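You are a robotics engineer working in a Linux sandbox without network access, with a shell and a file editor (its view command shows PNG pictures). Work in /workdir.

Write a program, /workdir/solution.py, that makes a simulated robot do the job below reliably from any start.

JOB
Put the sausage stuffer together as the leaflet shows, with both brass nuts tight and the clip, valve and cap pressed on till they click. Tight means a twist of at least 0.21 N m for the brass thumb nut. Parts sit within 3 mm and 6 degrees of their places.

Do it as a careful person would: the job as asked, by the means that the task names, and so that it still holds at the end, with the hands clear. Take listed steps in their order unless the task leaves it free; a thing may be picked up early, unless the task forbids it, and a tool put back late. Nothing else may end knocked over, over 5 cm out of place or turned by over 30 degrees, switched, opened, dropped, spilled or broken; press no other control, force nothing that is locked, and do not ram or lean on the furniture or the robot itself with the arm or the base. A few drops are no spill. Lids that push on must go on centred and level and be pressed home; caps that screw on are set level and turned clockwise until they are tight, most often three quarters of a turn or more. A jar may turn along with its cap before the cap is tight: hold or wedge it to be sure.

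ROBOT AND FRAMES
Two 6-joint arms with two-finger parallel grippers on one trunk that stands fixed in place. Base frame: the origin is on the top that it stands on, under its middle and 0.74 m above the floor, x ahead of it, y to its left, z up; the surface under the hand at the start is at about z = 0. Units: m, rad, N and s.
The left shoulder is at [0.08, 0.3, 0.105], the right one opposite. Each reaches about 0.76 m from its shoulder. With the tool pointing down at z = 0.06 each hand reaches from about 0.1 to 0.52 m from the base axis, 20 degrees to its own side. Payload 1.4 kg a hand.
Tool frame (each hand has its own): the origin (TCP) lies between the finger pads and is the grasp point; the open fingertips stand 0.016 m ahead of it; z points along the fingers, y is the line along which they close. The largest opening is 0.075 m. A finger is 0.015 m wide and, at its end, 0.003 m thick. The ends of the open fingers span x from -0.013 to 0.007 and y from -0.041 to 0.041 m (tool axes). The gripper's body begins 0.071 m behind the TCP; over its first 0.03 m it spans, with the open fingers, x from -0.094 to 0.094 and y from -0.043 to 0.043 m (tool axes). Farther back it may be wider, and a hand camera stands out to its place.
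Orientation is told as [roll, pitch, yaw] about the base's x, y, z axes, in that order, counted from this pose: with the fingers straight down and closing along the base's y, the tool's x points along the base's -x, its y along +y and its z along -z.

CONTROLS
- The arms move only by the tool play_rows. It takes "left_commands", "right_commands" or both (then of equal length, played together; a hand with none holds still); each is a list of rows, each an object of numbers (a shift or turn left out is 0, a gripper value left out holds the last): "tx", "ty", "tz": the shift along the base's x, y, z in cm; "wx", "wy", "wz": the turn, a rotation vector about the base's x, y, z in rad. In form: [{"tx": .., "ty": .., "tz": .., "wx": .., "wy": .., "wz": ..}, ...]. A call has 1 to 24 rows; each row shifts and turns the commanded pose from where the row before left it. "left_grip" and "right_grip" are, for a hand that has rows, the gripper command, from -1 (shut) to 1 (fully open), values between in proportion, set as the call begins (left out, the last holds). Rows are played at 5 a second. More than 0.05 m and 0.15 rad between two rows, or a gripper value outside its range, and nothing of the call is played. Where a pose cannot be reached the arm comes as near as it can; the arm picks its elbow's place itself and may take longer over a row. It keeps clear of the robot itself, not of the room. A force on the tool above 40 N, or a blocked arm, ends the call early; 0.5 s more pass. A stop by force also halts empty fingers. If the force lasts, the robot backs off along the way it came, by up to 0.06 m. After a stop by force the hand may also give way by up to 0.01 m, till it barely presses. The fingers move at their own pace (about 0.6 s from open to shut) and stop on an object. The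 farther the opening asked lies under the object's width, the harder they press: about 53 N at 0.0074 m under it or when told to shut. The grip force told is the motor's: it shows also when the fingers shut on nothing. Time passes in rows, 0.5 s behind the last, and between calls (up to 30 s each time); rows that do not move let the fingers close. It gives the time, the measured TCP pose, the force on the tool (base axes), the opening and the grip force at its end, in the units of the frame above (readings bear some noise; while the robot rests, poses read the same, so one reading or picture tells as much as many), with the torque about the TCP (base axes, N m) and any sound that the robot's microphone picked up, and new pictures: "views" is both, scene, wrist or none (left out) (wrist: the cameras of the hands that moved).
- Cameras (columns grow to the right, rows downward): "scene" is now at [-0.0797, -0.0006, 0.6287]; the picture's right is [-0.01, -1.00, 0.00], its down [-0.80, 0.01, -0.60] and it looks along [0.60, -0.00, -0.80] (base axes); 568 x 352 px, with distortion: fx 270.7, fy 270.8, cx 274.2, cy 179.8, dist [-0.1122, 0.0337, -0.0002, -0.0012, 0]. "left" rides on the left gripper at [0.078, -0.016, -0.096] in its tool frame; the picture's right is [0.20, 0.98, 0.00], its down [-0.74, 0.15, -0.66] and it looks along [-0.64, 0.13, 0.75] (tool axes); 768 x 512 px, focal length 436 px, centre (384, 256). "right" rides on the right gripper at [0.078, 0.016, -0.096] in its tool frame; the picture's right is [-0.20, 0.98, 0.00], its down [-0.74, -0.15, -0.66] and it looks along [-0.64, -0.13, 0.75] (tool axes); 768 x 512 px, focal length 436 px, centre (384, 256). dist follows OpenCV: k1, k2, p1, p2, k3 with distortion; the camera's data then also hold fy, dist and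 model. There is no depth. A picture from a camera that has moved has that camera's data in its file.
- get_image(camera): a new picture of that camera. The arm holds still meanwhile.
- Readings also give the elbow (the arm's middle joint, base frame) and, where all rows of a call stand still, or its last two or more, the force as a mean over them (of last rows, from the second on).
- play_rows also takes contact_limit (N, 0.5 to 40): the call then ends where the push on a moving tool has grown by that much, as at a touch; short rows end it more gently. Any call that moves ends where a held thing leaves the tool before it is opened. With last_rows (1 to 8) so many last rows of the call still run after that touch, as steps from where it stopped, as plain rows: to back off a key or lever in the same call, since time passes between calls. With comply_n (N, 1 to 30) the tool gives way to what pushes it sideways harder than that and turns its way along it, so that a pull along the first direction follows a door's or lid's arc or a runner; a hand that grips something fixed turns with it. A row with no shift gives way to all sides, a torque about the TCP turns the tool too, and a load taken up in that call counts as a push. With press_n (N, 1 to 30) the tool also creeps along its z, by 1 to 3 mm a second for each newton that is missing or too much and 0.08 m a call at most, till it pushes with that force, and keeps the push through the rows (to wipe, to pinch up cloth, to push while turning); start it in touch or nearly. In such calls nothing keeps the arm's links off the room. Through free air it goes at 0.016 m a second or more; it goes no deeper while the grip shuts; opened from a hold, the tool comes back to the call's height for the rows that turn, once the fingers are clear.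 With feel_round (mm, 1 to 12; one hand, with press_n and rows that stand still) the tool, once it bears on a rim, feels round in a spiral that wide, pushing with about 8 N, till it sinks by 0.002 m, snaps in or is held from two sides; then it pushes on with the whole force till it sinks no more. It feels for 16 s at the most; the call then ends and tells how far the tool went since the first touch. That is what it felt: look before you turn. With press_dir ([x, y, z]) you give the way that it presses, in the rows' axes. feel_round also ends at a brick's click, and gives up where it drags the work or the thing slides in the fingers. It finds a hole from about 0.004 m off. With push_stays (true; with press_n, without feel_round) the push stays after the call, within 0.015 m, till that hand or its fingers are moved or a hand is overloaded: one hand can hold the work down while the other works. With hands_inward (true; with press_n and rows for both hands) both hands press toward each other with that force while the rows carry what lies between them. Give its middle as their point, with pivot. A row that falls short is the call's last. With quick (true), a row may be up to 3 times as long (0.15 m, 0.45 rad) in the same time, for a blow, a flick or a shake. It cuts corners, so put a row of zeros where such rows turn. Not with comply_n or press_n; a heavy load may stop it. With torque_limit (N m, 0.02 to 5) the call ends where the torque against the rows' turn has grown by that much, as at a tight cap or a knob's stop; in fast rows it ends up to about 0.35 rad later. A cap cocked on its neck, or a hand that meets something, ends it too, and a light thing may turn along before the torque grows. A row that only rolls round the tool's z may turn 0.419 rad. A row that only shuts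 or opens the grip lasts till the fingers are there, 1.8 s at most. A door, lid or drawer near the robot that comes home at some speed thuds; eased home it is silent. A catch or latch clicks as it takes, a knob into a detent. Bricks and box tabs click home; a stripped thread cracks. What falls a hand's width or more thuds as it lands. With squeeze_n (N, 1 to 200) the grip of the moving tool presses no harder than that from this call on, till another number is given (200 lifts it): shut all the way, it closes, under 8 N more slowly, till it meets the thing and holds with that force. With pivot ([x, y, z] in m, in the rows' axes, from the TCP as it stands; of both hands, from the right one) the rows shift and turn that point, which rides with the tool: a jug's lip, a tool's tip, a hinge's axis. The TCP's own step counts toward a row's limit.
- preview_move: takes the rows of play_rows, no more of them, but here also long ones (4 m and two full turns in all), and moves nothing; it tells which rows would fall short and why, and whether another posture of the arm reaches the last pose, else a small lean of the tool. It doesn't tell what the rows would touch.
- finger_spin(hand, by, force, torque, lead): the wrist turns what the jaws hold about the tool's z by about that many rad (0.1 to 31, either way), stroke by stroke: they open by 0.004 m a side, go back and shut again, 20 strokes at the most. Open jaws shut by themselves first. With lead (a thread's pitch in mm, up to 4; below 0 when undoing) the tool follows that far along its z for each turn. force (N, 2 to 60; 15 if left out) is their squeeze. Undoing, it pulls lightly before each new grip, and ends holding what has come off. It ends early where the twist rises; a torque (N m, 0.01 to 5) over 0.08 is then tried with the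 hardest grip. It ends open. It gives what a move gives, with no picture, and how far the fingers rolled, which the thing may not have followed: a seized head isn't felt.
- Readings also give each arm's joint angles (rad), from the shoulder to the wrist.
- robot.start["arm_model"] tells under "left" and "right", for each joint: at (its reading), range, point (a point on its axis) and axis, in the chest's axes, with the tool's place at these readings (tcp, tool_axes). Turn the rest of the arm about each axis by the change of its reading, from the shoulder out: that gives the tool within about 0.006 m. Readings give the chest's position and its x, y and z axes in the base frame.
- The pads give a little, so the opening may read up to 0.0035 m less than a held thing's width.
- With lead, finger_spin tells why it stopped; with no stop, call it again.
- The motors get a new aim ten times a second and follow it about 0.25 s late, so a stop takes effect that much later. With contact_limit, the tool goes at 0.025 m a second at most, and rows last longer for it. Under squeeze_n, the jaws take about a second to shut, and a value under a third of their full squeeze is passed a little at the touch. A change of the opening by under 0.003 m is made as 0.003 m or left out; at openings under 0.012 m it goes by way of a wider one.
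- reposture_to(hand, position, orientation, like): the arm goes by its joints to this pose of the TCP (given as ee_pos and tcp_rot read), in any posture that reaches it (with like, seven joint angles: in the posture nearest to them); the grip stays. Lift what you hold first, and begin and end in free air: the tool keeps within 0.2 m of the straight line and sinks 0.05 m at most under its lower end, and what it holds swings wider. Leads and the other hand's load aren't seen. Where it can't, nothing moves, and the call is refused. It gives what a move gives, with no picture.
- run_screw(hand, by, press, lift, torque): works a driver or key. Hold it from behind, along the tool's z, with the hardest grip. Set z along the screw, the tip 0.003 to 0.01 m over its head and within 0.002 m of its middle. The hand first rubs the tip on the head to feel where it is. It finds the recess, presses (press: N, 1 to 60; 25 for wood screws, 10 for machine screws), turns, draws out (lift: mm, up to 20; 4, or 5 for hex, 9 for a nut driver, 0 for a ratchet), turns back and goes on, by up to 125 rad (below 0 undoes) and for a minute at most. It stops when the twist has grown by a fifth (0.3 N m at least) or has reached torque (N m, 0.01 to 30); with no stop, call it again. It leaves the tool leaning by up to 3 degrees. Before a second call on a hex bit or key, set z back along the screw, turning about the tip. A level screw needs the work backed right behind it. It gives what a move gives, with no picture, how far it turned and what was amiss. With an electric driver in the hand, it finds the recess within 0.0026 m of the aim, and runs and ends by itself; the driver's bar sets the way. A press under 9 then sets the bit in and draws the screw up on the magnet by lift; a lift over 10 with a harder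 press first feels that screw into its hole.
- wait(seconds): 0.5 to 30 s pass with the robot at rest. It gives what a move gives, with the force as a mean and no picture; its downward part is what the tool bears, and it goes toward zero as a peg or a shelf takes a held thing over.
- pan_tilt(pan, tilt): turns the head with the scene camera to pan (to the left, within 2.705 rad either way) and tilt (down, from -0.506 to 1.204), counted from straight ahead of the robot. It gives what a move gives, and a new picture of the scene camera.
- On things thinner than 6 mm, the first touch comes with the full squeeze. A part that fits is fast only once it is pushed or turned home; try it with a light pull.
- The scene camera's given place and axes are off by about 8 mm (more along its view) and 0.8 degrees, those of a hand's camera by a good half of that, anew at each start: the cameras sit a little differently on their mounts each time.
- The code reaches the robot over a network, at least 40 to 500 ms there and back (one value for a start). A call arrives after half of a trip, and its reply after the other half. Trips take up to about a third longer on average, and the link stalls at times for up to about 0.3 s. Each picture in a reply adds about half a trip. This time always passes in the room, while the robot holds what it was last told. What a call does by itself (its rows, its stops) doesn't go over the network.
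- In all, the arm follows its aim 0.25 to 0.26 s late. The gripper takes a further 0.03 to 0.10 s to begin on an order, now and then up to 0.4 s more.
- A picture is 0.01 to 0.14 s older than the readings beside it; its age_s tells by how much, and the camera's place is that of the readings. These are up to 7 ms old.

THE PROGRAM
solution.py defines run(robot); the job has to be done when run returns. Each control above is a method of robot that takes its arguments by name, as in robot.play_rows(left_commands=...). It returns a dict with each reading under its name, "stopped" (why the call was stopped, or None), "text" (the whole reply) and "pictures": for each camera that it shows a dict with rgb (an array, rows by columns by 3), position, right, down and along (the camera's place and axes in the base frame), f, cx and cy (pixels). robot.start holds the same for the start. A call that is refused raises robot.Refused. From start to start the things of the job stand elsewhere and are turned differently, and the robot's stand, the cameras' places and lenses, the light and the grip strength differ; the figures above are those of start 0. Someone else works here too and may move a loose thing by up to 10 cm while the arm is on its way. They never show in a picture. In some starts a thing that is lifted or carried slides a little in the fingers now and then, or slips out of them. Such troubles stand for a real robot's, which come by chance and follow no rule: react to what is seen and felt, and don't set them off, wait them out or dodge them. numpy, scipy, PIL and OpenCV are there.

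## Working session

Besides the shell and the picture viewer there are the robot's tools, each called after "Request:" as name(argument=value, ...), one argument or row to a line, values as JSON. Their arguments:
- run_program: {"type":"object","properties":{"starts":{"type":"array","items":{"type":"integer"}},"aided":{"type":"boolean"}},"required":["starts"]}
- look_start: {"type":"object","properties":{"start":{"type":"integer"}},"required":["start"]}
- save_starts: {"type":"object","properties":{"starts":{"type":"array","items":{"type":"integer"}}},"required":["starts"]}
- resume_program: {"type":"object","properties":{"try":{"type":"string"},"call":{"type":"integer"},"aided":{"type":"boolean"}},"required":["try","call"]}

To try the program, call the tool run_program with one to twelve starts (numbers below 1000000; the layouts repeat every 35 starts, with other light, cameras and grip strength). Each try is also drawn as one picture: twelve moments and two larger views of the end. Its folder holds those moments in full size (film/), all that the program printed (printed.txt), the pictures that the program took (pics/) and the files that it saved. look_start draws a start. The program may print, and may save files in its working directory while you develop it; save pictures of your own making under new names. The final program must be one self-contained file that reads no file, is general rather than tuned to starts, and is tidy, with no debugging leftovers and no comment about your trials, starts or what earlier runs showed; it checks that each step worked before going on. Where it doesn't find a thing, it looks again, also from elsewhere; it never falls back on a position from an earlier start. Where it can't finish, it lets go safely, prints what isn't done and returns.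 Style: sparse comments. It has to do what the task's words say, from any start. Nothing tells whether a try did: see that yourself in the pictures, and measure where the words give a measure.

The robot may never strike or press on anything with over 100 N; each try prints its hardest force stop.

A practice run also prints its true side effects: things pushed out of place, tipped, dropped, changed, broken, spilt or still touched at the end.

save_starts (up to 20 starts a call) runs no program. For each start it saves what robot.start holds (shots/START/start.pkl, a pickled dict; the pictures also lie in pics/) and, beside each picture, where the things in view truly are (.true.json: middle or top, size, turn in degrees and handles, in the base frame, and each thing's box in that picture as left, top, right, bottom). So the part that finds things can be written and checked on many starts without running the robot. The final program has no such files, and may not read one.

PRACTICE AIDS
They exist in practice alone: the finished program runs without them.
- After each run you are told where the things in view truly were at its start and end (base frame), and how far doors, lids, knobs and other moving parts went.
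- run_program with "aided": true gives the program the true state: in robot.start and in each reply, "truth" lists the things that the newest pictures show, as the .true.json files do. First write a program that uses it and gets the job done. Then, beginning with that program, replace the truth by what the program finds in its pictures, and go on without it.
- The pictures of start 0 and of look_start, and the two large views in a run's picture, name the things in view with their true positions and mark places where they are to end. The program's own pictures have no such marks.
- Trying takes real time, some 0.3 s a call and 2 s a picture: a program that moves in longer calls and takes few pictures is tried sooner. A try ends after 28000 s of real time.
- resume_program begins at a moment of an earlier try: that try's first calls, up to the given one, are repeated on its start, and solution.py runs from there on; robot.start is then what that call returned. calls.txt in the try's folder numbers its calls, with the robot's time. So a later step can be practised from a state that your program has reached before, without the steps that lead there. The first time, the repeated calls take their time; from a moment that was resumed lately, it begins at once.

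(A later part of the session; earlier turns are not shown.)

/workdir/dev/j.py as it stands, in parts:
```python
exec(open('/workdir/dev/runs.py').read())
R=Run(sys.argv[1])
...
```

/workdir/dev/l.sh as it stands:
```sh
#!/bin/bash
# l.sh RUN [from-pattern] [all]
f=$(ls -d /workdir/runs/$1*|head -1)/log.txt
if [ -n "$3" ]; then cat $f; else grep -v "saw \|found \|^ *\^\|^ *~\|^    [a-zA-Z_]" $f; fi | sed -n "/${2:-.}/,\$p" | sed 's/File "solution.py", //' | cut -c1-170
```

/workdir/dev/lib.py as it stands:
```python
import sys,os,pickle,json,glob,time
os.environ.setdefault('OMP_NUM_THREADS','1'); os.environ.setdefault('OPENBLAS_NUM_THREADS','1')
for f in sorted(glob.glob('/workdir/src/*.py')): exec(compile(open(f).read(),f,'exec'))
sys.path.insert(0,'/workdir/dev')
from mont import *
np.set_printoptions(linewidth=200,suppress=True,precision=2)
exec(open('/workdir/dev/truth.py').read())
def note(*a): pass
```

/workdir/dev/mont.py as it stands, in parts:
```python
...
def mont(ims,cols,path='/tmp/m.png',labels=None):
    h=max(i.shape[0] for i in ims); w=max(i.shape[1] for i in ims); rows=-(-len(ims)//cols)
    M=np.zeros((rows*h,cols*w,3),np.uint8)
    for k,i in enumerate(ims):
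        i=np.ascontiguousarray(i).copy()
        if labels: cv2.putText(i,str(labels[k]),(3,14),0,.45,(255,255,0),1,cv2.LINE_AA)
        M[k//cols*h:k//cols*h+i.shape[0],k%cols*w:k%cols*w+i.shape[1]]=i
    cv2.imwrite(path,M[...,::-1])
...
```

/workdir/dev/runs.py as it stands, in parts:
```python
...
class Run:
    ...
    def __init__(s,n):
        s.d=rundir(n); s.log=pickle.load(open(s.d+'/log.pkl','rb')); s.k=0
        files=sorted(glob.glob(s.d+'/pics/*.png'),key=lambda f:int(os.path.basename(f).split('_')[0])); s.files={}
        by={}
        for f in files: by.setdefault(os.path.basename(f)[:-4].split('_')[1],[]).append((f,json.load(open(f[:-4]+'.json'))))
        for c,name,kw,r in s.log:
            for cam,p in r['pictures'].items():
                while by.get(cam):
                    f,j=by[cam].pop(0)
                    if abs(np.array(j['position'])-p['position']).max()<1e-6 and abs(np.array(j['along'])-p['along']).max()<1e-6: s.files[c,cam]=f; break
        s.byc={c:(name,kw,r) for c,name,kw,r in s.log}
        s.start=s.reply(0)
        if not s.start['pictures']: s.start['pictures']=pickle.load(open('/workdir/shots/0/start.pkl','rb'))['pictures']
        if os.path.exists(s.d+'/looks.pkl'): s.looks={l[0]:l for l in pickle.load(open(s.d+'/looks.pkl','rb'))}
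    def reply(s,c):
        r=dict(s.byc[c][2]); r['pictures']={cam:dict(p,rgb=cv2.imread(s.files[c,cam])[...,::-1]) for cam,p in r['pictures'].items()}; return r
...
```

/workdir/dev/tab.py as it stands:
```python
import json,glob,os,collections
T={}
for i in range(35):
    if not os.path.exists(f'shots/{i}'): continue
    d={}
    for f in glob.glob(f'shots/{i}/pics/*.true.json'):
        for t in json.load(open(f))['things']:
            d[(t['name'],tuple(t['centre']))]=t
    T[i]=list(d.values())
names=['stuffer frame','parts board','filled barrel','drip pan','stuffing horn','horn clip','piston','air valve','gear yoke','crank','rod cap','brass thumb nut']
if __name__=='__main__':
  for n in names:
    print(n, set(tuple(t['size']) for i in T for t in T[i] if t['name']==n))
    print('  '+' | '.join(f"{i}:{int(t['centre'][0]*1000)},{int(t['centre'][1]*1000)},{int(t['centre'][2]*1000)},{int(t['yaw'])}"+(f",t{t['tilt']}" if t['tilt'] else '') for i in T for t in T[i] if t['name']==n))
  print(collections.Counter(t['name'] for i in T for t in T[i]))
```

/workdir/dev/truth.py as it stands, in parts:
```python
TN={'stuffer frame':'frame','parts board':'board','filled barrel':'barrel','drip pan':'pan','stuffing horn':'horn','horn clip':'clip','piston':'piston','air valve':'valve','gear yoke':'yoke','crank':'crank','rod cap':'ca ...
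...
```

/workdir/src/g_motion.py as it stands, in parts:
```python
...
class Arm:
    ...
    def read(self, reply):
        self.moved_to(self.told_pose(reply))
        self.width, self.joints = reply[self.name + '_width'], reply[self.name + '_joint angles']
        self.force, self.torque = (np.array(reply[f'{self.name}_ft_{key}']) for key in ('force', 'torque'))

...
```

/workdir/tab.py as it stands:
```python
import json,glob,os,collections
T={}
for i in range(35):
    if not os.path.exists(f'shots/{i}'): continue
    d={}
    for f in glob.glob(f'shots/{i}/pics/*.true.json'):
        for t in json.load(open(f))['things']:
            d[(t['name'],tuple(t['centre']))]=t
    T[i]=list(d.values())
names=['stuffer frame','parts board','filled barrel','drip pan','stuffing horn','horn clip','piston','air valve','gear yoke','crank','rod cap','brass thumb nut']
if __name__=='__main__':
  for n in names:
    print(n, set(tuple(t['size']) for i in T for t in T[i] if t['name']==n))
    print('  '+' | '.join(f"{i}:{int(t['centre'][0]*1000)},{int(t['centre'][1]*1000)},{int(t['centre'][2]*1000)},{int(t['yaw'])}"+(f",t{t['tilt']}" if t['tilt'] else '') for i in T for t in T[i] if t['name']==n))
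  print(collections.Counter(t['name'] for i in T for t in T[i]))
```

```bash
cd /workdir && dev/l.sh 026 | cut -c1-200 | head -230
```

```text
#469 800s ===== first nut
#469 800s move nut right False
#470 800s    reply: right hand would fall short: row 24 (row 24: the arm would meet the robot's body; short by 0.015 m and 0.017 rad; no clear posture reaches the last po
#470 800s barred right right hand would fall short: row 24 (row 24: the arm would meet the robot's body; short by 0.015 m and 0.017 rad; no clear posture reaches the last
#470 800s TROUBLE the right arm would meet the robot
#470 800s move nut right False
#475 813s pick nut [0.2 0.3 -0.2 | -0.0 -0.0 0.0] opening 41.40
#477 816s pick nut [0.3 0.0 -0.3 | -0.0 0.0 0.0] opening 41.40
#479 820s at grasp [ 0.21 -0.7  -0.39]
#480 821s width 26.40 27.40
#482 823s       MISSED crank sup 0.69 col 0.07 len 197 sur 0.2  
#488 837s       MISSED yoke sup 0.82 col 0.86 len 1285 sur 50.1  
#494 845s       MISSED yoke sup 0.77 col 0.75 len 1296 sur 112.3  
#495 845s look first nut [-1.3 0.4 25.4 | 0.1 0.4 -0.0]
#497 848s       MISSED frame sup 0.58 col 0.16 len 158 sur 0.7  
#497 848s       MISSED yoke sup 0.75 col 0.71 len 1425 sur 78.3  
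#498 848s look first nut [0.6 1.0 19.2 | 0.0 0.3 -0.0]
#499 851s    reply: stopped in row 5 (right hand): the force on the tool changed by as much as was asked
#501 852s       MISSED yoke sup 0.69 col 0.74 len 1367 sur 108.5  
#502 852s look first nut [-1.1 1.7 22.7 | 0.7 1.1 -0.0]
#502 852s probe True in by -5.03
#505 855s       MISSED yoke sup 0.19 col 0.78 len 1214 sur 6.4  
#506 855s look first nut [-1.2 -0.8 20.8 | -0.8 -0.6 -0.0]
#508 858s       MISSED yoke sup 0.75 col 0.76 len 1357 sur 103.9  
#509 858s look first nut [-0.9 -1.6 19.9 | -0.9 0.5 0.0]
#511 861s       MISSED frame sup 0.63 col 0.18 len 139 sur 0.1  
#512 861s look first nut [0.6 -0.9 10.8 | -1.4 -1.6 0.0]
#512 861s probe False in by 6.89
#515 865s look first nut [-0.8 -0.4 7.5 | -0.9 0.4 -0.0]
#515 865s slid False
#519 871s look first nut [-0.2 -0.4 8.0 | -0.8 0.0 -0.0]
#519 871s stroke option left -50.00 17 1.47
#519 871s stroke option left -40.00 19 1.11
#519 871s stroke option left -30.00 17 1.04
#519 871s stroke option left -20.00 13 0.84
#519 871s stroke option left 20.00 1 0.41
#519 871s stroke option left 30.00 3 0.69
#519 871s stroke option left 40.00 3 1.11
#519 871s stroke option right -50.00 3 1.47
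#519 871s stroke option right -40.00 3 1.11
#526 886s pick nut [0.2 -0.2 -0.0 | 0.0 0.0 -0.0] opening 47.40
#528 889s pick nut [0.3 -0.1 -0.2 | 0.0 0.1 -0.0] opening 47.40
#532 896s at grasp [1.41 0.23 0.73]
#535 906s turned 18 torque [0.08 0.09 0.09] force [-4.5 -0.5 -1.2] width 27.30
#538 920s turned 18 torque [0.12 0.06 0.08] force [ 1.5 -0.1  5. ] width 27.00
#539 920s       MISSED pan sup 0.35 col 0.57 len 121 sur 0.0  
#539 920s look [-0.3 -0.9 7.0 | -0.1 -0.0 0.0] [[0.388, 0.128, 0.171, -104.0], [0.451, -0.192, 0.019, -19.0]]
#542 933s turned 18 torque [-0.02  0.09  0.03] force [-5.2 -0.4 -0.1] width 26.70
#545 946s turned 18 torque [0.07 0.07 0.09] force [-2.1 -0.2  3.8] width 27.30
#546 946s       MISSED pan sup 0.36 col 0.55 len 155 sur 0.0  
#546 946s look [-0.2 -0.6 6.1 | -0.1 -0.1 0.0] [[0.388, 0.128, 0.17, -5.0], [0.451, -0.192, 0.019, -19.0]]
#549 960s turned 18 torque [0.12 0.05 0.07] force [-5.1 -0.8  0. ] width 26.70
#552 973s turned 18 torque [0.05 0.1  0.08] force [-5.3  0.5  1. ] width 27.30
#553 973s look [-0.1 -0.4 5.2 | -0.1 -0.1 0.0] [[0.388, 0.128, 0.169, 88.0], [0.451, -0.192, 0.019, -19.0]]
#556 987s turned 18 torque [0.07 0.02 0.05] force [-5.6  0.9  0.8] width 27.00
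#559 1000s turned 18 torque [ 0.1  -0.02  0.08] force [ 3.6 -1.   7.5] width 26.70
#560 1000s       MISSED pan sup 0.33 col 0.55 len 127 sur 0.0  
#560 1000s look [-0.2 -0.4 4.2 | -0.1 -0.1 0.0] [[0.388, 0.128, 0.168, -172.0], [0.451, -0.192, 0.019, -19.0]]
#563 1014s turned 18 torque [ 0.01 -0.06  0.04] force [-5.5  0.4 -0.2] width 27.30
#566 1026s turned 18 torque [0.1  0.05 0.06] force [-4.2  0.7  2.1] width 27.00
#567 1026s look [-0.2 -0.4 3.3 | -0.1 -0.2 0.0] [[0.388, 0.128, 0.167, -80.0], [0.451, -0.192, 0.019, -19.0]]
#570 1040s turned 18 torque [0.12 0.06 0.05] force [-5.9  1.4  2.4] width 27.30
#573 1053s turned 18 torque [0.14 0.01 0.13] force [-2.  -0.9  4.8] width 27.00
#574 1053s look [-0.2 -0.4 2.4 | -0.1 -0.2 0.0] [[0.388, 0.128, 0.166, 12.0], [0.451, -0.192, 0.019, -19.0]]
#577 1067s turned 18 torque [0.09 0.1  0.05] force [-4.6  1.2  0.5] width 27.30
#580 1080s turned 18 torque [-0.02 -0.14  0.07] force [-6.6  1.4  0.5] width 27.00
#581 1080s look [-0.2 -0.5 1.5 | -0.1 -0.2 0.0] [[0.388, 0.128, 0.165, 103.0], [0.451, -0.192, 0.019, -19.0]]
#584 1094s turned 18 torque [0.07 0.08 0.04] force [-4.1  0.2  1.2] width 26.70
#587 1107s turned 18 torque [0.09 0.15 0.08] force [-4.5  1.   1.7] width 27.30
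#588 1107s look [-0.2 -0.4 0.6 | -0.1 -0.2 0.0] [[0.388, 0.128, 0.164, -155.0], [0.451, -0.192, 0.019, -19.0]]
#591 1117s turned 3 torque [-0.24 -0.14  0.07] force [-0.2 -2.8  3.7] width 26.40
#592 1119s turned 6 torque [-0.03  0.16  0.34] force [-0.9 -3.   6.7] width 26.40
#593 1121s turned 9 torque [0.17 0.05 0.54] force [-2.  -1.9 -0.4] width 27.00
#597 1126s look [-0.4 -0.4 0.7 | -0.1 -0.2 0.0] [[0.388, 0.128, 0.164, 149.0], [0.451, -0.192, 0.019, -19.0]]
#597 1126s ===== second nut
#597 1126s move nut right False
#603 1139s pick nut [-0.1 0.2 0.0 | -0.0 0.0 0.0] opening 41.40
#605 1141s pick nut [-0.2 0.2 0.1 | -0.0 -0.0 0.0] opening 41.40
#607 1146s at grasp [-0.65 -0.49 -0.19]
#608 1147s width 26.40 27.40
#621 1165s look second nut [-1.1 1.2 22.3 | -0.1 -0.2 0.0]
#623 1168s       MISSED frame sup 0.57 col 0.14 len 274 sur 0.7  
#624 1168s look second nut [0.7 1.4 19.7 | -0.0 -0.0 -0.0]
#626 1171s       MISSED frame sup 0.63 col 0.14 len 296 sur 0.1  
#627 1171s look second nut [0.2 0.5 11.3 | 0.0 0.3 -0.0]
#627 1171s probe False in by 6.39
#628 1175s    reply: stopped in row 7 (right hand): the force on the tool changed by as much as was asked
#630 1176s       MISSED frame sup 0.67 col 0.16 len 329 sur 0.2  
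#631 1176s look second nut [-0.5 0.4 7.8 | 0.5 0.7 -0.0]
#631 1176s slid True
#634 1181s       MISSED frame sup 0.57 col 0.06 len 147 sur 0.2  
#635 1181s look second nut [-0.1 0.1 7.6 | -0.2 0.1 -0.0]
#635 1181s stroke option left -50.00 3 1.47
#635 1181s stroke option left -40.00 3 1.11
#635 1181s stroke option left -30.00 2 1.04
#635 1181s stroke option left 30.00 1 0.69
#635 1181s stroke option left 40.00 2 1.11
#635 1181s stroke option right -50.00 15 1.47
#635 1181s stroke option right -40.00 14 1.11
#635 1181s stroke option right -30.00 14 1.04
#635 1181s stroke option right -20.00 3 0.84
#635 1181s stroke option right 30.00 1 0.69
#635 1181s stroke option right 40.00 2 1.11
#641 1191s       MISSED yoke sup 0.68 col 0.68 len 1729 sur 38.4  
#641 1191s       MISSED piston sup 0.28 col 0.57 len 262 sur 1.4  
#641 1191s       MISSED nut sup 0.18 col 0.43 len 232 sur 0.0  
#641 1191s pick nut [0.8 -0.2 -0.1 | 0.0 -0.0 -0.0] opening 47.40
#643 1194s pick nut [0.2 0.4 -0.2 | -0.0 0.0 0.0] opening 47.40
#647 1201s at grasp [ 0.76  0.62 -0.19]
#651 1212s turned 14 torque [-0.06  0.09  0.11] force [-1.4 -4.7 -6.1] width 27.00
#654 1223s turned 14 torque [-0.08  0.01  0.09] force [-0.9 -4.3 -0.1] width 26.70
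#655 1223s       MISSED barrel sup 0.28 col 0.84 len 132 sur 1.4  
#655 1223s look [0.4 -1.2 7.1 | -0.0 0.0 0.0] [[0.391, -0.012, 0.171, -164.0]]
#658 1234s turned 14 torque [-0.05  0.02  0.13] force [-1.3 -4.4  1. ] width 27.30
#661 1246s turned 14 torque [-0.02 -0.02  0.07] force [-3.5 -5.   0.5] width 27.00
#662 1246s look [0.5 -1.3 6.4 | -0.0 -0.0 0.0] [[0.391, -0.012, 0.17, -10.0]]
#665 1258s turned 14 torque [ 0.03 -0.01 -0.02] force [-0.9 -3.6 -0.5] width 27.00
#668 1268s turned 14 torque [-0.07 -0.01  0.07] force [-1.3 -4.4 -0.6] width 27.30
#669 1268s look [0.5 -1.3 5.7 | -0.0 -0.1 0.0] [[0.391, -0.012, 0.169, 154.0]]
#672 1280s turned 14 torque [-0.05  0.    0.11] force [-2.  -4.6  0. ] width 27.00
#675 1291s turned 14 torque [-0.06 -0.01  0.11] force [-1.5 -5.1  0.1] width 26.70
#676 1291s look [0.5 -1.3 5.1 | -0.0 -0.1 0.0] [[0.391, -0.012, 0.169, -45.0]]
#679 1302s turned 14 torque [-0.09  0.07  0.14] force [-2.1 -6.  -0.1] width 27.30
#682 1313s turned 14 torque [0.03 0.05 0.1 ] force [-1.4 -4.1 -1. ] width 27.00
#683 1313s look [0.5 -1.3 4.2 | -0.0 -0.1 0.0] [[0.391, -0.012, 0.168, 111.0]]
#686 1324s turned 14 torque [0.07 0.05 0.11] force [-0.9 -5.3 -0.3] width 27.00
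#689 1336s turned 14 torque [-0.04  0.05  0.09] force [-1.  -4.2  0.7] width 27.30
#690 1336s look [0.5 -1.3 3.8 | -0.1 -0.1 0.0] [[0.391, -0.012, 0.167, -81.0]]
#693 1347s turned 14 torque [-0.04  0.02  0.13] force [-1.9 -5.2 -0.2] width 27.30
#696 1358s turned 14 torque [0.02 0.06 0.13] force [-1.3 -3.   0.3] width 27.00
#697 1358s look [0.5 -1.3 2.9 | -0.1 -0.2 0.0] [[0.391, -0.012, 0.167, 77.0]]
#700 1370s turned 14 torque [-0.03  0.05  0.07] force [ 0.2 -2.5 -0.3] width 27.30
#703 1381s turned 14 torque [-0.02  0.04  0.11] force [-1.  -3.8 -0.3] width 27.00
#704 1381s look [0.5 -1.3 2.2 | -0.0 -0.2 0.0] [[0.391, -0.012, 0.166, -129.0]]
#707 1392s turned 14 torque [-0.04 -0.04  0.12] force [-0.4 -4.4 -0.5] width 27.00
#710 1403s turned 14 torque [-0.07  0.02  0.11] force [-2.1 -4.5 -0.4] width 27.30
#711 1403s       MISSED barrel sup 0.28 col 0.84 len 152 sur 0.3  
#711 1403s       MISSED yoke sup 0.18 col 0.51 len 2717 sur 0.9  
#711 1403s       MISSED piston sup 0.24 col 0.58 len 221 sur 0.6  
#711 1403s look [0.5 -1.3 3.5 | -0.1 -0.2 0.0] [[0.391, -0.012, 0.165, 34.0]]
#714 1414s turned 14 torque [0.   0.   0.13] force [-0.6 -4.8 -0.3] width 27.00
#717 1425s turned 14 torque [-0.04  0.02  0.13] force [-0.2 -1.8 -0.3] width 26.70
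#718 1425s look [0.5 -1.3 0.9 | -0.1 -0.2 0.0] [[0.391, -0.012, 0.165, -163.0]]
#721 1434s turned 3 torque [ 0.01 -0.18  0.08] force [3.9 0.3 3. ] width 27.00
#722 1436s turned 6 torque [-0.03 -0.04  0.06] force [4.  0.9 4.2] width 27.00
#723 1438s turned 9 torque [-0.05  0.19  0.09] force [3.3 1.  3.9] width 27.00
#724 1440s turned 12 torque [0.04 0.05 0.1 ] force [-2.2 -4.  -0.6] width 27.00
#725 1441s turned 14 torque [0.1  0.08 0.11] force [-2.2 -5.7 -0.5] width 27.00
#728 1450s turned 3 torque [ 0.02 -0.11  0.1 ] force [ 4.2 -1.6  6.8] width 26.70
#729 1452s turned 6 torque [-0.16  0.08  0.12] force [ 1.8 -0.8  6.9] width 26.70
#730 1454s turned 9 torque [-0.06  0.14  0.16] force [1.8 1.3 5.1] width 26.70
#731 1456s turned 12 torque [0.11 0.07 0.39] force [-2.2 -5.5  0.1] width 27.00
#732 1457s turned 14 torque [0.35 0.07 0.67] force [-0.1 -7.1  0.2] width 26.40
#737 1465s look [0.5 -1.3 0.5 | -0.1 -0.2 0.0] [[0.388, 0.128, 0.164, 149.0], [0.391, -0.012, 0.164, 19.0]]
#737 1465s ===== rod
#737 1465s move rod right False
#741 1468s pick rod [0.1 0.2 -0.1 | 0.0 -0.0 -0.0] opening 32.00
#743 1471s pick rod [0.3 -0.1 -0.3 | 0.0 -0.0 -0.0] opening 32.00
#745 1475s at grasp [0.21 0.15 0.27]
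#746 1476s width 11.00 12
#759 1495s look rod [-4.1 4.7 97.0 | 1.0 0.9 0.0]
#762 1498s look rod [-3.4 3.1 95.8 | 0.6 0.5 0.0]
#763 1501s    reply: stopped in row 4 (right hand): the force on the tool changed by as much as was asked
#766 1502s look rod [2.7 -3.0 81.5 | -0.9 -0.8 0.0]
#766 1502s probe True in by 7.97
#769 1510s       MISSED frame sup 0.34 col 0.32 len 259 sur 24.0  
#769 1510s       MISSED nut sup 0.34 col 0.88 len 535 sur 12.3  
#770 1510s look rod [0.0 0.1 -1.3 | 0.1 0.1 0.0]
#770 1510s slid False
#774 1515s look rod [0.3 -0.2 -1.1 | -0.2 -0.3 0.0]
#774 1515s ===== cap
#774 1515s move cap right False
#780 1528s pick cap [0.1 -0.8 0.1 | 0.0 -0.0 -0.0] opening 36.00
#782 1531s pick cap [0.4 -0.6 -0.0 | -0.0 -0.0 0.0] opening 36.00
#784 1535s at grasp [-0.02  0.11 -0.17]
#785 1536s width 20.90 22
#799 1557s look cap [0.1 0.4 16.1 | -0.1 -0.2 0.0]
#802 1560s look cap [-0.6 -0.7 13.3 | -0.1 0.0 -0.0]
#803 1562s    reply: stopped in row 3 (right hand): the force on the tool changed by as much as was asked
#806 1563s look cap [-0.5 0.2 13.8 | 0.6 0.3 -0.0]
#806 1563s probe True in by -3.27
#810 1567s look cap [0.1 -0.5 16.8 | -0.5 -0.2 0.0]
#813 1569s look cap [-0.1 -0.1 13.6 | -0.2 0.1 -0.0]
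#814 1572s    reply: stopped in row 4 (right hand): the force on the tool changed by as much as was asked
#817 1573s look cap [-0.3 -0.7 10.1 | -0.5 0.0 -0.0]
#817 1573s probe True in by 0.43
#821 1576s look cap [-0.6 0.3 16.9 | -0.1 0.1 -0.0]
#824 1579s look cap [-0.5 0.5 13.0 | 0.1 0.2 -0.0]
#827 1582s look cap [-0.4 0.3 3.2 | -0.1 0.1 -0.0]
#827 1582s probe False in by 7.25
#830 1585s look cap [-0.3 1.0 1.5 | 0.5 0.2 -0.0]
#830 1585s slid False
#831 1588s pressed 6.00 [-4.3 -5.7  0.8] [-0.1 1.3 0.0 | 0.4 -0.1 0.0]
#832 1589s pressed 11.00 [-6.1 -5.7  5.9] [-0.6 1.3 -1.4 | 0.4 -0.1 0.0]
#833 1591s pressed 16.00 [-1.5 -2.5 15.6] [-0.4 1.2 -2.8 | 0.3 -0.2 0.0]
#834 1592s    reply: heard: snap
#834 1592s pressed 21.00 [-3.5 -4.9 19. ] [0.5 0.3 -4.7 | -0.1 -0.4 0.0]
#837 1593s look cap [-0.2 0.9 0.3 | 0.6 -0.1 0.0]
#841 1598s look cap [0.1 -0.1 0.3 | 0.4 0.0 -0.0]
#841 1598s ===== crank
#841 1598s move crank right True
#848 1613s pick crank [0.2 0.3 0.0 | -0.0 0.0 0.3] opening 14.20
#850 1616s pick crank [0.3 0.6 0.0 | -0.0 0.0 0.4] opening 14.20
#852 1620s at grasp [-0.29  0.41 -0.04]
#853 1621s width 4.30 4.20
#860 1631s    reply: stopped in row 5 (right hand): the force on the tool changed by as much as was asked
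#861 1632s put down [-1.28  1.74  0.57]
#864 1636s move crank right False
#868 1642s pick crank [0.0 0.6 -0.0 | -0.2 0.0 -0.2] opening 18.20
#870 1644s pick crank [-0.0 0.7 0.0 | -0.2 0.0 -0.3] opening 18.20
#873 1650s at grasp [ 0.33  0.48 -0.29]
#874 1651s width 4.10 4.20
#875 1653s    reply: stopped in row 5 (right hand): the held thing left the tool; the commanded pose is now the measured one
#876 1654s TROUBLE the crank did not come up: stopped in row 5 (right hand): the held thing left the tool; the commanded pose is now the measured one
```

```bash
cd /workdir && cat dev/mont.py && ls runs | tr '\n' ' ' && cat > /tmp/v.py <<'EOF'
exec(open('/workdir/dev/runs.py').read())
R=Run('019_start12')
cs=sorted(R.looks)[:12]
ims=[cv2.resize(R.reply(c)['pictures'][R.looks[c][1]]['rgb'],(480,320),interpolation=cv2.INTER_AREA) for c in cs]
mont(ims,4,labels=[str(c) for c in cs])
import tab
for n in ('leaflet','parts board','stuffer frame'):
    print(n,' | '.join(f"{i}:{int(t['centre'][0]*1000)},{int(t['centre'][1]*1000)},{int(t['yaw'])}" for i in tab.T for t in tab.T[i] if t['name']==n))
P=np.array([t['centre'] for i in tab.T for t in tab.T[i] if t['name'] in TN and t['name']!='leaflet'])
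print(P.min(0),P.max(0))
print(collections.Counter(t['name'] for i in tab.T for t in tab.T[i] if t['name'] not in TN))
EOF
python3 /tmp/v.py
```

```text
import cv2,numpy as np
def mont(ims,cols,path='/tmp/m.png',labels=None):
    h=max(i.shape[0] for i in ims); w=max(i.shape[1] for i in ims); rows=-(-len(ims)//cols)
    M=np.zeros((rows*h,cols*w,3),np.uint8)
    for k,i in enumerate(ims):
        i=np.ascontiguousarray(i).copy()
        if labels: cv2.putText(i,str(labels[k]),(3,14),0,.45,(255,255,0),1,cv2.LINE_AA)
        M[k//cols*h:k//cols*h+i.shape[0],k%cols*w:k%cols*w+i.shape[1]]=i
    cv2.imwrite(path,M[...,::-1])
def crop(im,c,w,h,s,rot=True,gain=1):
    M=np.array([[1/s,0,c[0]-w/2/s],[0,1/s,c[1]-h/2/s]])
    o=cv2.warpAffine(im,M,(w,h),flags=cv2.INTER_CUBIC|cv2.WARP_INVERSE_MAP)
    if gain!=1: o=(255*(o/255.)**(1/gain)).astype(np.uint8)
    return o[::-1,::-1] if rot else o
003_start0 004_start0 005_start0 006_start9 007_start12 007_start27 008_start27 009_start12 010_start12 011_start12 012_start11 013_start11 014_start11 014_start12 014_start9 015_start12 016_start11 016_start12 016_start5 016_start9 017_start12 017_start3 017_start5 017_start9 018_start0 018_start1 019_start12 019_start3 019_start5 019_start9 020_start12 021_start12 022_start12 023_start12 024_start12 025_start12 026_start12 leaflet 
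parts board 0:438,-225,-90 | 1:438,-225,-90 | 3:428,-223,-92 | 4:472,-277,-93 | 5:438,-325,-90 | 7:456,-217,-89 | 9:430,-369,-92 | 10:443,-331,-90 | 11:445,-195,-94 | 12:457,-203,-83 | 14:438,-325,-90 | 15:438,-225,-90 | 17:438,-225,-90 | 18:458,-293,-91 | 19:419,-215,-87 | 20:450,-209,-93 | 21:424,-362,-85 | 23:423,-271,-91 | 25:438,-225,-90 | 27:434,-293,-86 | 31:430,-285,-92 | 32:438,-325,-90 | 33:438,-225,-90
stuffer frame 0:425,46,-2 | 1:414,62,-85 | 2:373,139,-90 | 3:411,58,-92 | 4:392,-1,-94 | 5:390,-47,-90 | 6:375,160,-83 | 7:355,40,-89 | 8:388,151,-86 | 9:401,-36,-91 | 10:378,-50,-90 | 11:386,54,-90 | 12:345,57,-89 | 13:357,164,-95 | 14:364,-63,92 | 15:368,92,-108 | 16:409,252,-95 | 17:392,25,-91 | 18:411,-21,-98 | 19:365,38,-93 | 20:359,41,-90 | 21:390,-39,-93 | 22:413,257,-93 | 23:378,50,-90 | 24:338,142,-93 | 25:381,58,-96 | 26:345,244,-87 | 27:247,57,-166 | 29:382,166,-90 | 30:368,140,-81 | 31:409,6,-93 | 32:396,-57,-87 | 33:387,32,-89 | 34:340,174,-82
[ 0.08 -0.47  0.01] [0.66 0.6  0.09]
Counter({'drying arm': 65, 'broccoli rabe bundle': 17, 'dowel rest': 5, 'serving board': 3})
```

View /tmp/m.png

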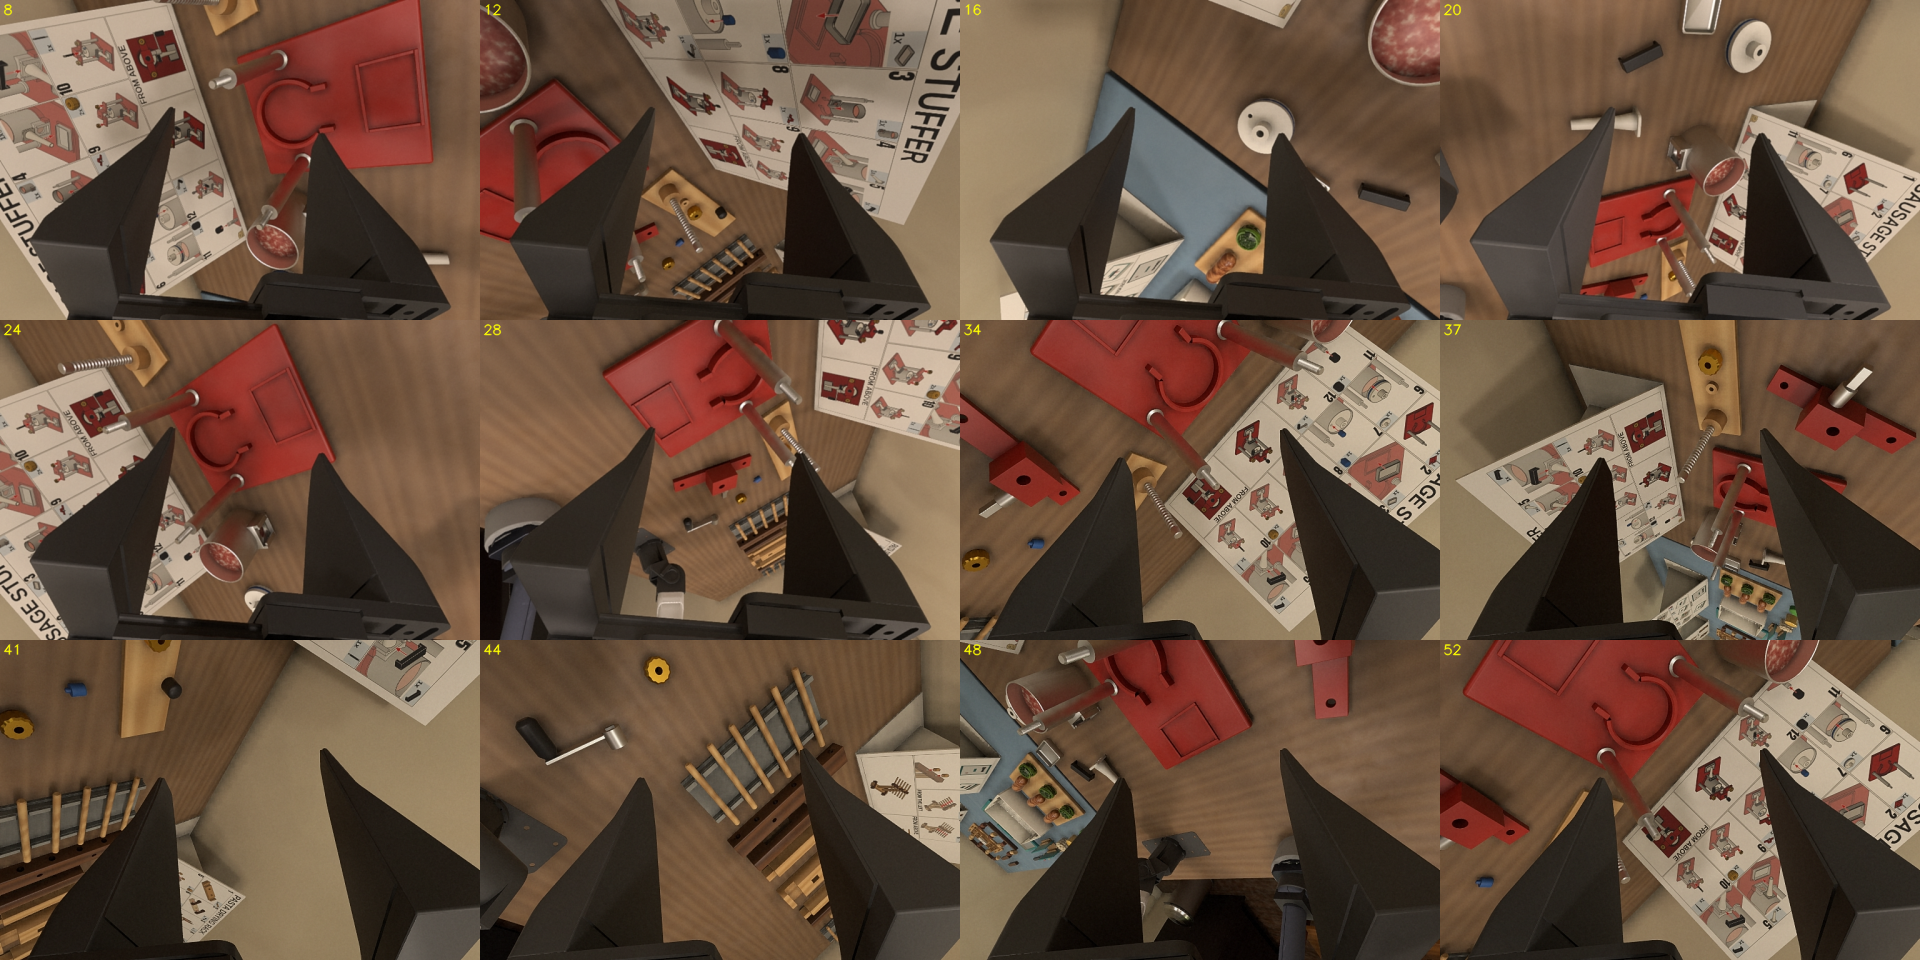

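```bash
cd /workdir && grep -h "found" runs/019_start12/log.txt | head -20; cat > /tmp/v.py <<'EOF'
exec(open('/workdir/dev/lib.py').read())
ids=[0,2,7,14,16,19,26,27,33]
ims=[pickle.load(open(f'shots/{i}/start.pkl','rb'))['pictures']['scene']['rgb'] for i in ids]
mont(ims,3,labels=ids)
import tab
for n in TN:
    P=np.array([t['centre'] for i in tab.T for t in tab.T[i] if t['name']==n])
    if len(P): print(n,len(P),P.min(0),P.max(0))
EOF
python3 /tmp/v.py
```

```text
#55 138s found frame True [344.54  56.8   86.82]
#55 138s found leaflet True [606.85  75.39 133.17]
#55 138s found board True [ 456.83 -203.69   16.66]
#55 138s found barrel True [424.4  221.21  47.21]
#55 138s found yoke True [ 286.1  -170.47   22.55]
#55 138s found piston True [480.12 390.2   17.78]
#55 138s found crank True [ 206.71 -305.18   10.09]
#55 138s found pan True [387.66 440.25   6.69]
#55 138s found horn True [271.15 288.73  11.95]
#55 138s found clip True [314.68 373.81   9.26]
#55 138s found rod True [443.75 -99.01  74.85]
#55 138s found cap True [ 491. -253.   21.]
#55 138s found nut True [ 321.4  -311.04    9.05]
#55 138s found nut True [ 450.32 -191.51   18.7 ]
#55 138s found valve True [ 376.66 -269.51    7.03]
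stuffer frame 34 [ 0.25 -0.06  0.09] [0.42 0.26 0.09]
parts board 23 [ 0.42 -0.37  0.02] [ 0.47 -0.2   0.02]
filled barrel 34 [0.18 0.01 0.05] [0.59 0.56 0.05]
drip pan 32 [ 0.08 -0.1   0.01] [0.59 0.6  0.01]
stuffing horn 32 [0.17 0.09 0.01] [0.41 0.48 0.01]
horn clip 31 [0.13 0.05 0.01] [0.59 0.56 0.01]
piston 33 [0.14 0.12 0.02] [0.62 0.6  0.02]
air valve 34 [ 0.21 -0.43  0.01] [0.55 0.27 0.02]
gear yoke 34 [ 0.12 -0.31  0.02] [0.29 0.11 0.02]
crank 32 [ 0.13 -0.45  0.01] [ 0.61 -0.05  0.01]
rod cap 34 [ 0.2  -0.35  0.01] [0.64 0.08 0.02]
brass thumb nut 67 [ 0.17 -0.47  0.01] [0.66 0.12 0.02]
toothed rod 34 [ 0.41 -0.26  0.07] [0.48 0.1  0.07]
```

View /tmp/m.png

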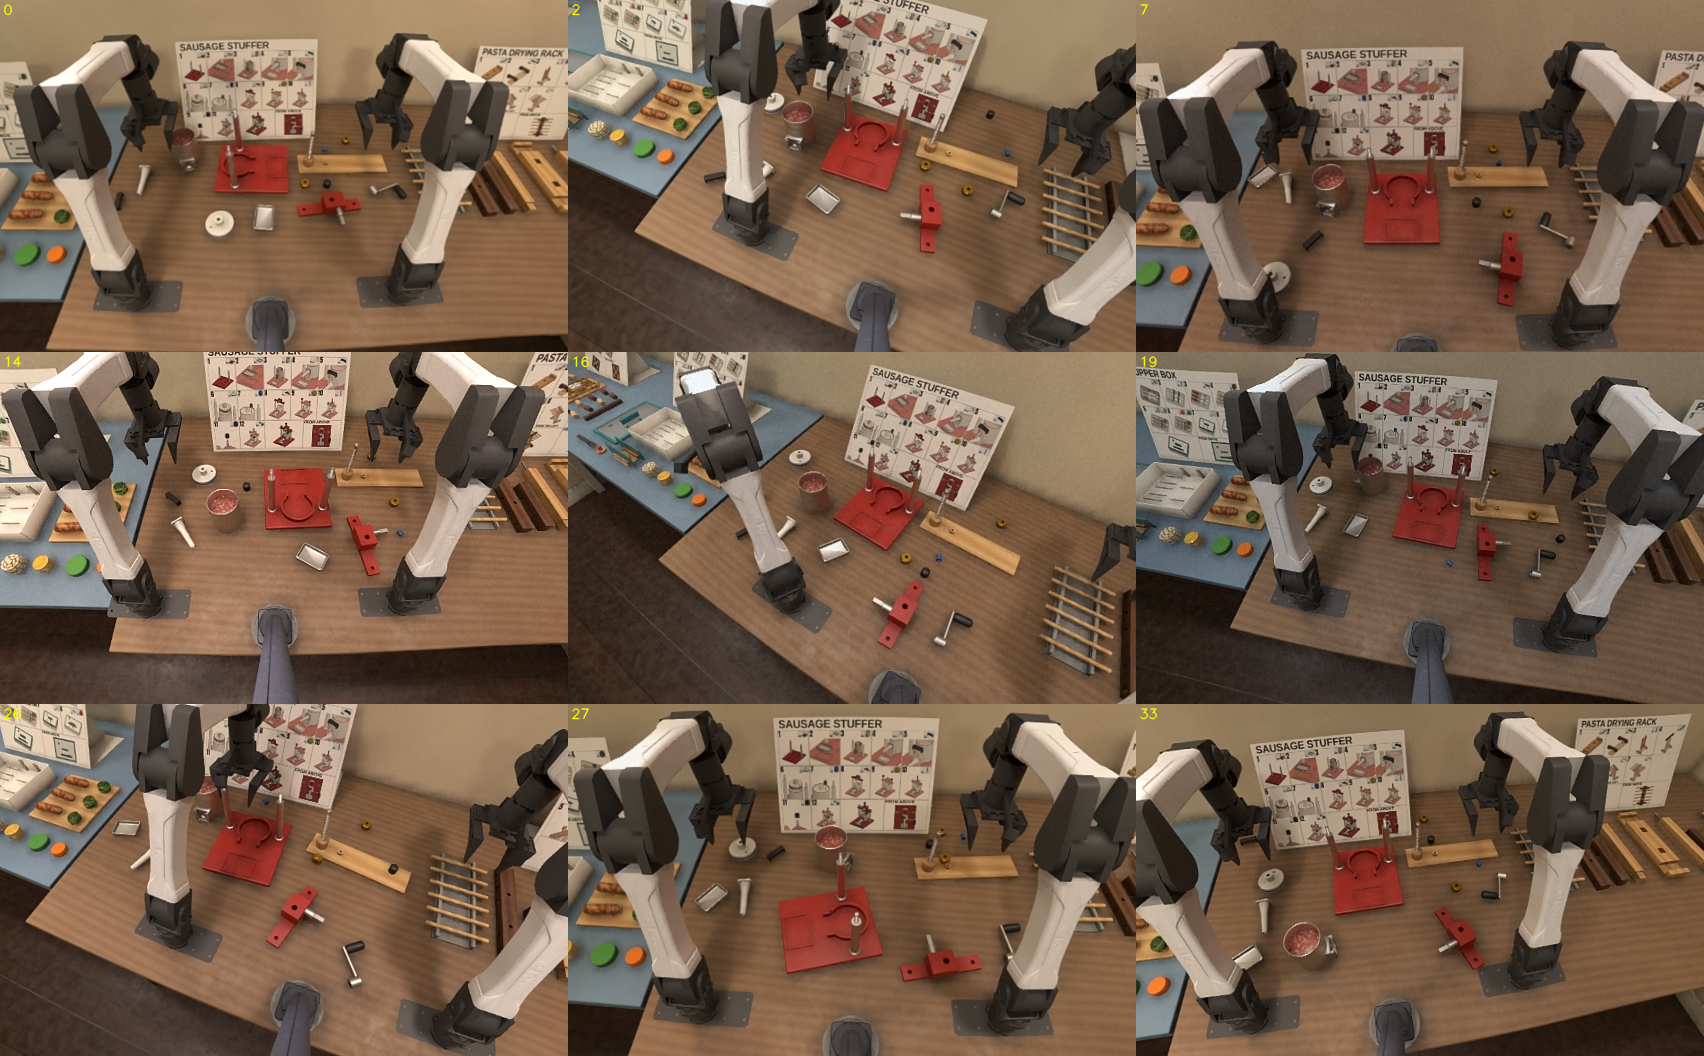

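```bash
cd /workdir && cat > /tmp/v.py <<'EOF'
exec(open('/workdir/dev/lib.py').read())
import tab
base={'air valve':7,'brass thumb nut':9,'rod cap':11,'horn clip':9,'stuffing horn':12,'drip pan':7,'piston':18,'crank':10,'gear yoke':23,'filled barrel':48,'toothed rod':75}
rel=[]
for i in tab.T:
    f=next(t for t in tab.T[i] if t['name']=='stuffer frame')
    for t in tab.T[i]:
        if t['name'] in base:
            rel.append(np.subtract(t['centre'],(0,f['centre'][1],0)))
            if abs(t['centre'][2]*1000-base[t['name']])>1.5 or (t.get('tilt') and t['name'] not in('air valve','stuffing horn')): print(i,t['name'].split()[-1],int(t['centre'][2]*1000),t.get('tilt'),end=' | ')
rel=np.array(rel); print(np.percentile(rel,[0,1,5,50,95,99,100],axis=0))
print(set(t.get('tilt') for i in tab.T for t in tab.T[i] if t['name']=='stuffing horn'))
EOF
python3 /tmp/v.py
```

```text
1 nut 12 15 | 3 nut 19 0 | 4 nut 19 0 | 5 valve 17 90 | 6 valve 17 90 | 7 valve 10 180 | 8 valve 17 90 | 12 nut 19 0 | 12 cap 21 0 | 13 nut 19 0 | 19 nut 19 0 | 20 nut 13 30 | 23 nut 19 0 | 24 nut 19 0 | 24 cap 11 98 | 25 nut 19 0 | 26 nut 14 90 | 26 cap 21 0 | 27 nut 19 0 | 30 valve 17 90 | 30 nut 19 0 | 31 nut 14 90 | 32 nut 19 0 | [[ 0.08 -0.47  0.01]
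 [ 0.13 -0.43  0.01]
 [ 0.16 -0.39  0.01]
 [ 0.36 -0.16  0.01]
 [ 0.56  0.33  0.07]
 [ 0.62  0.38  0.07]
 [ 0.66  0.4   0.07]]
{7}
```

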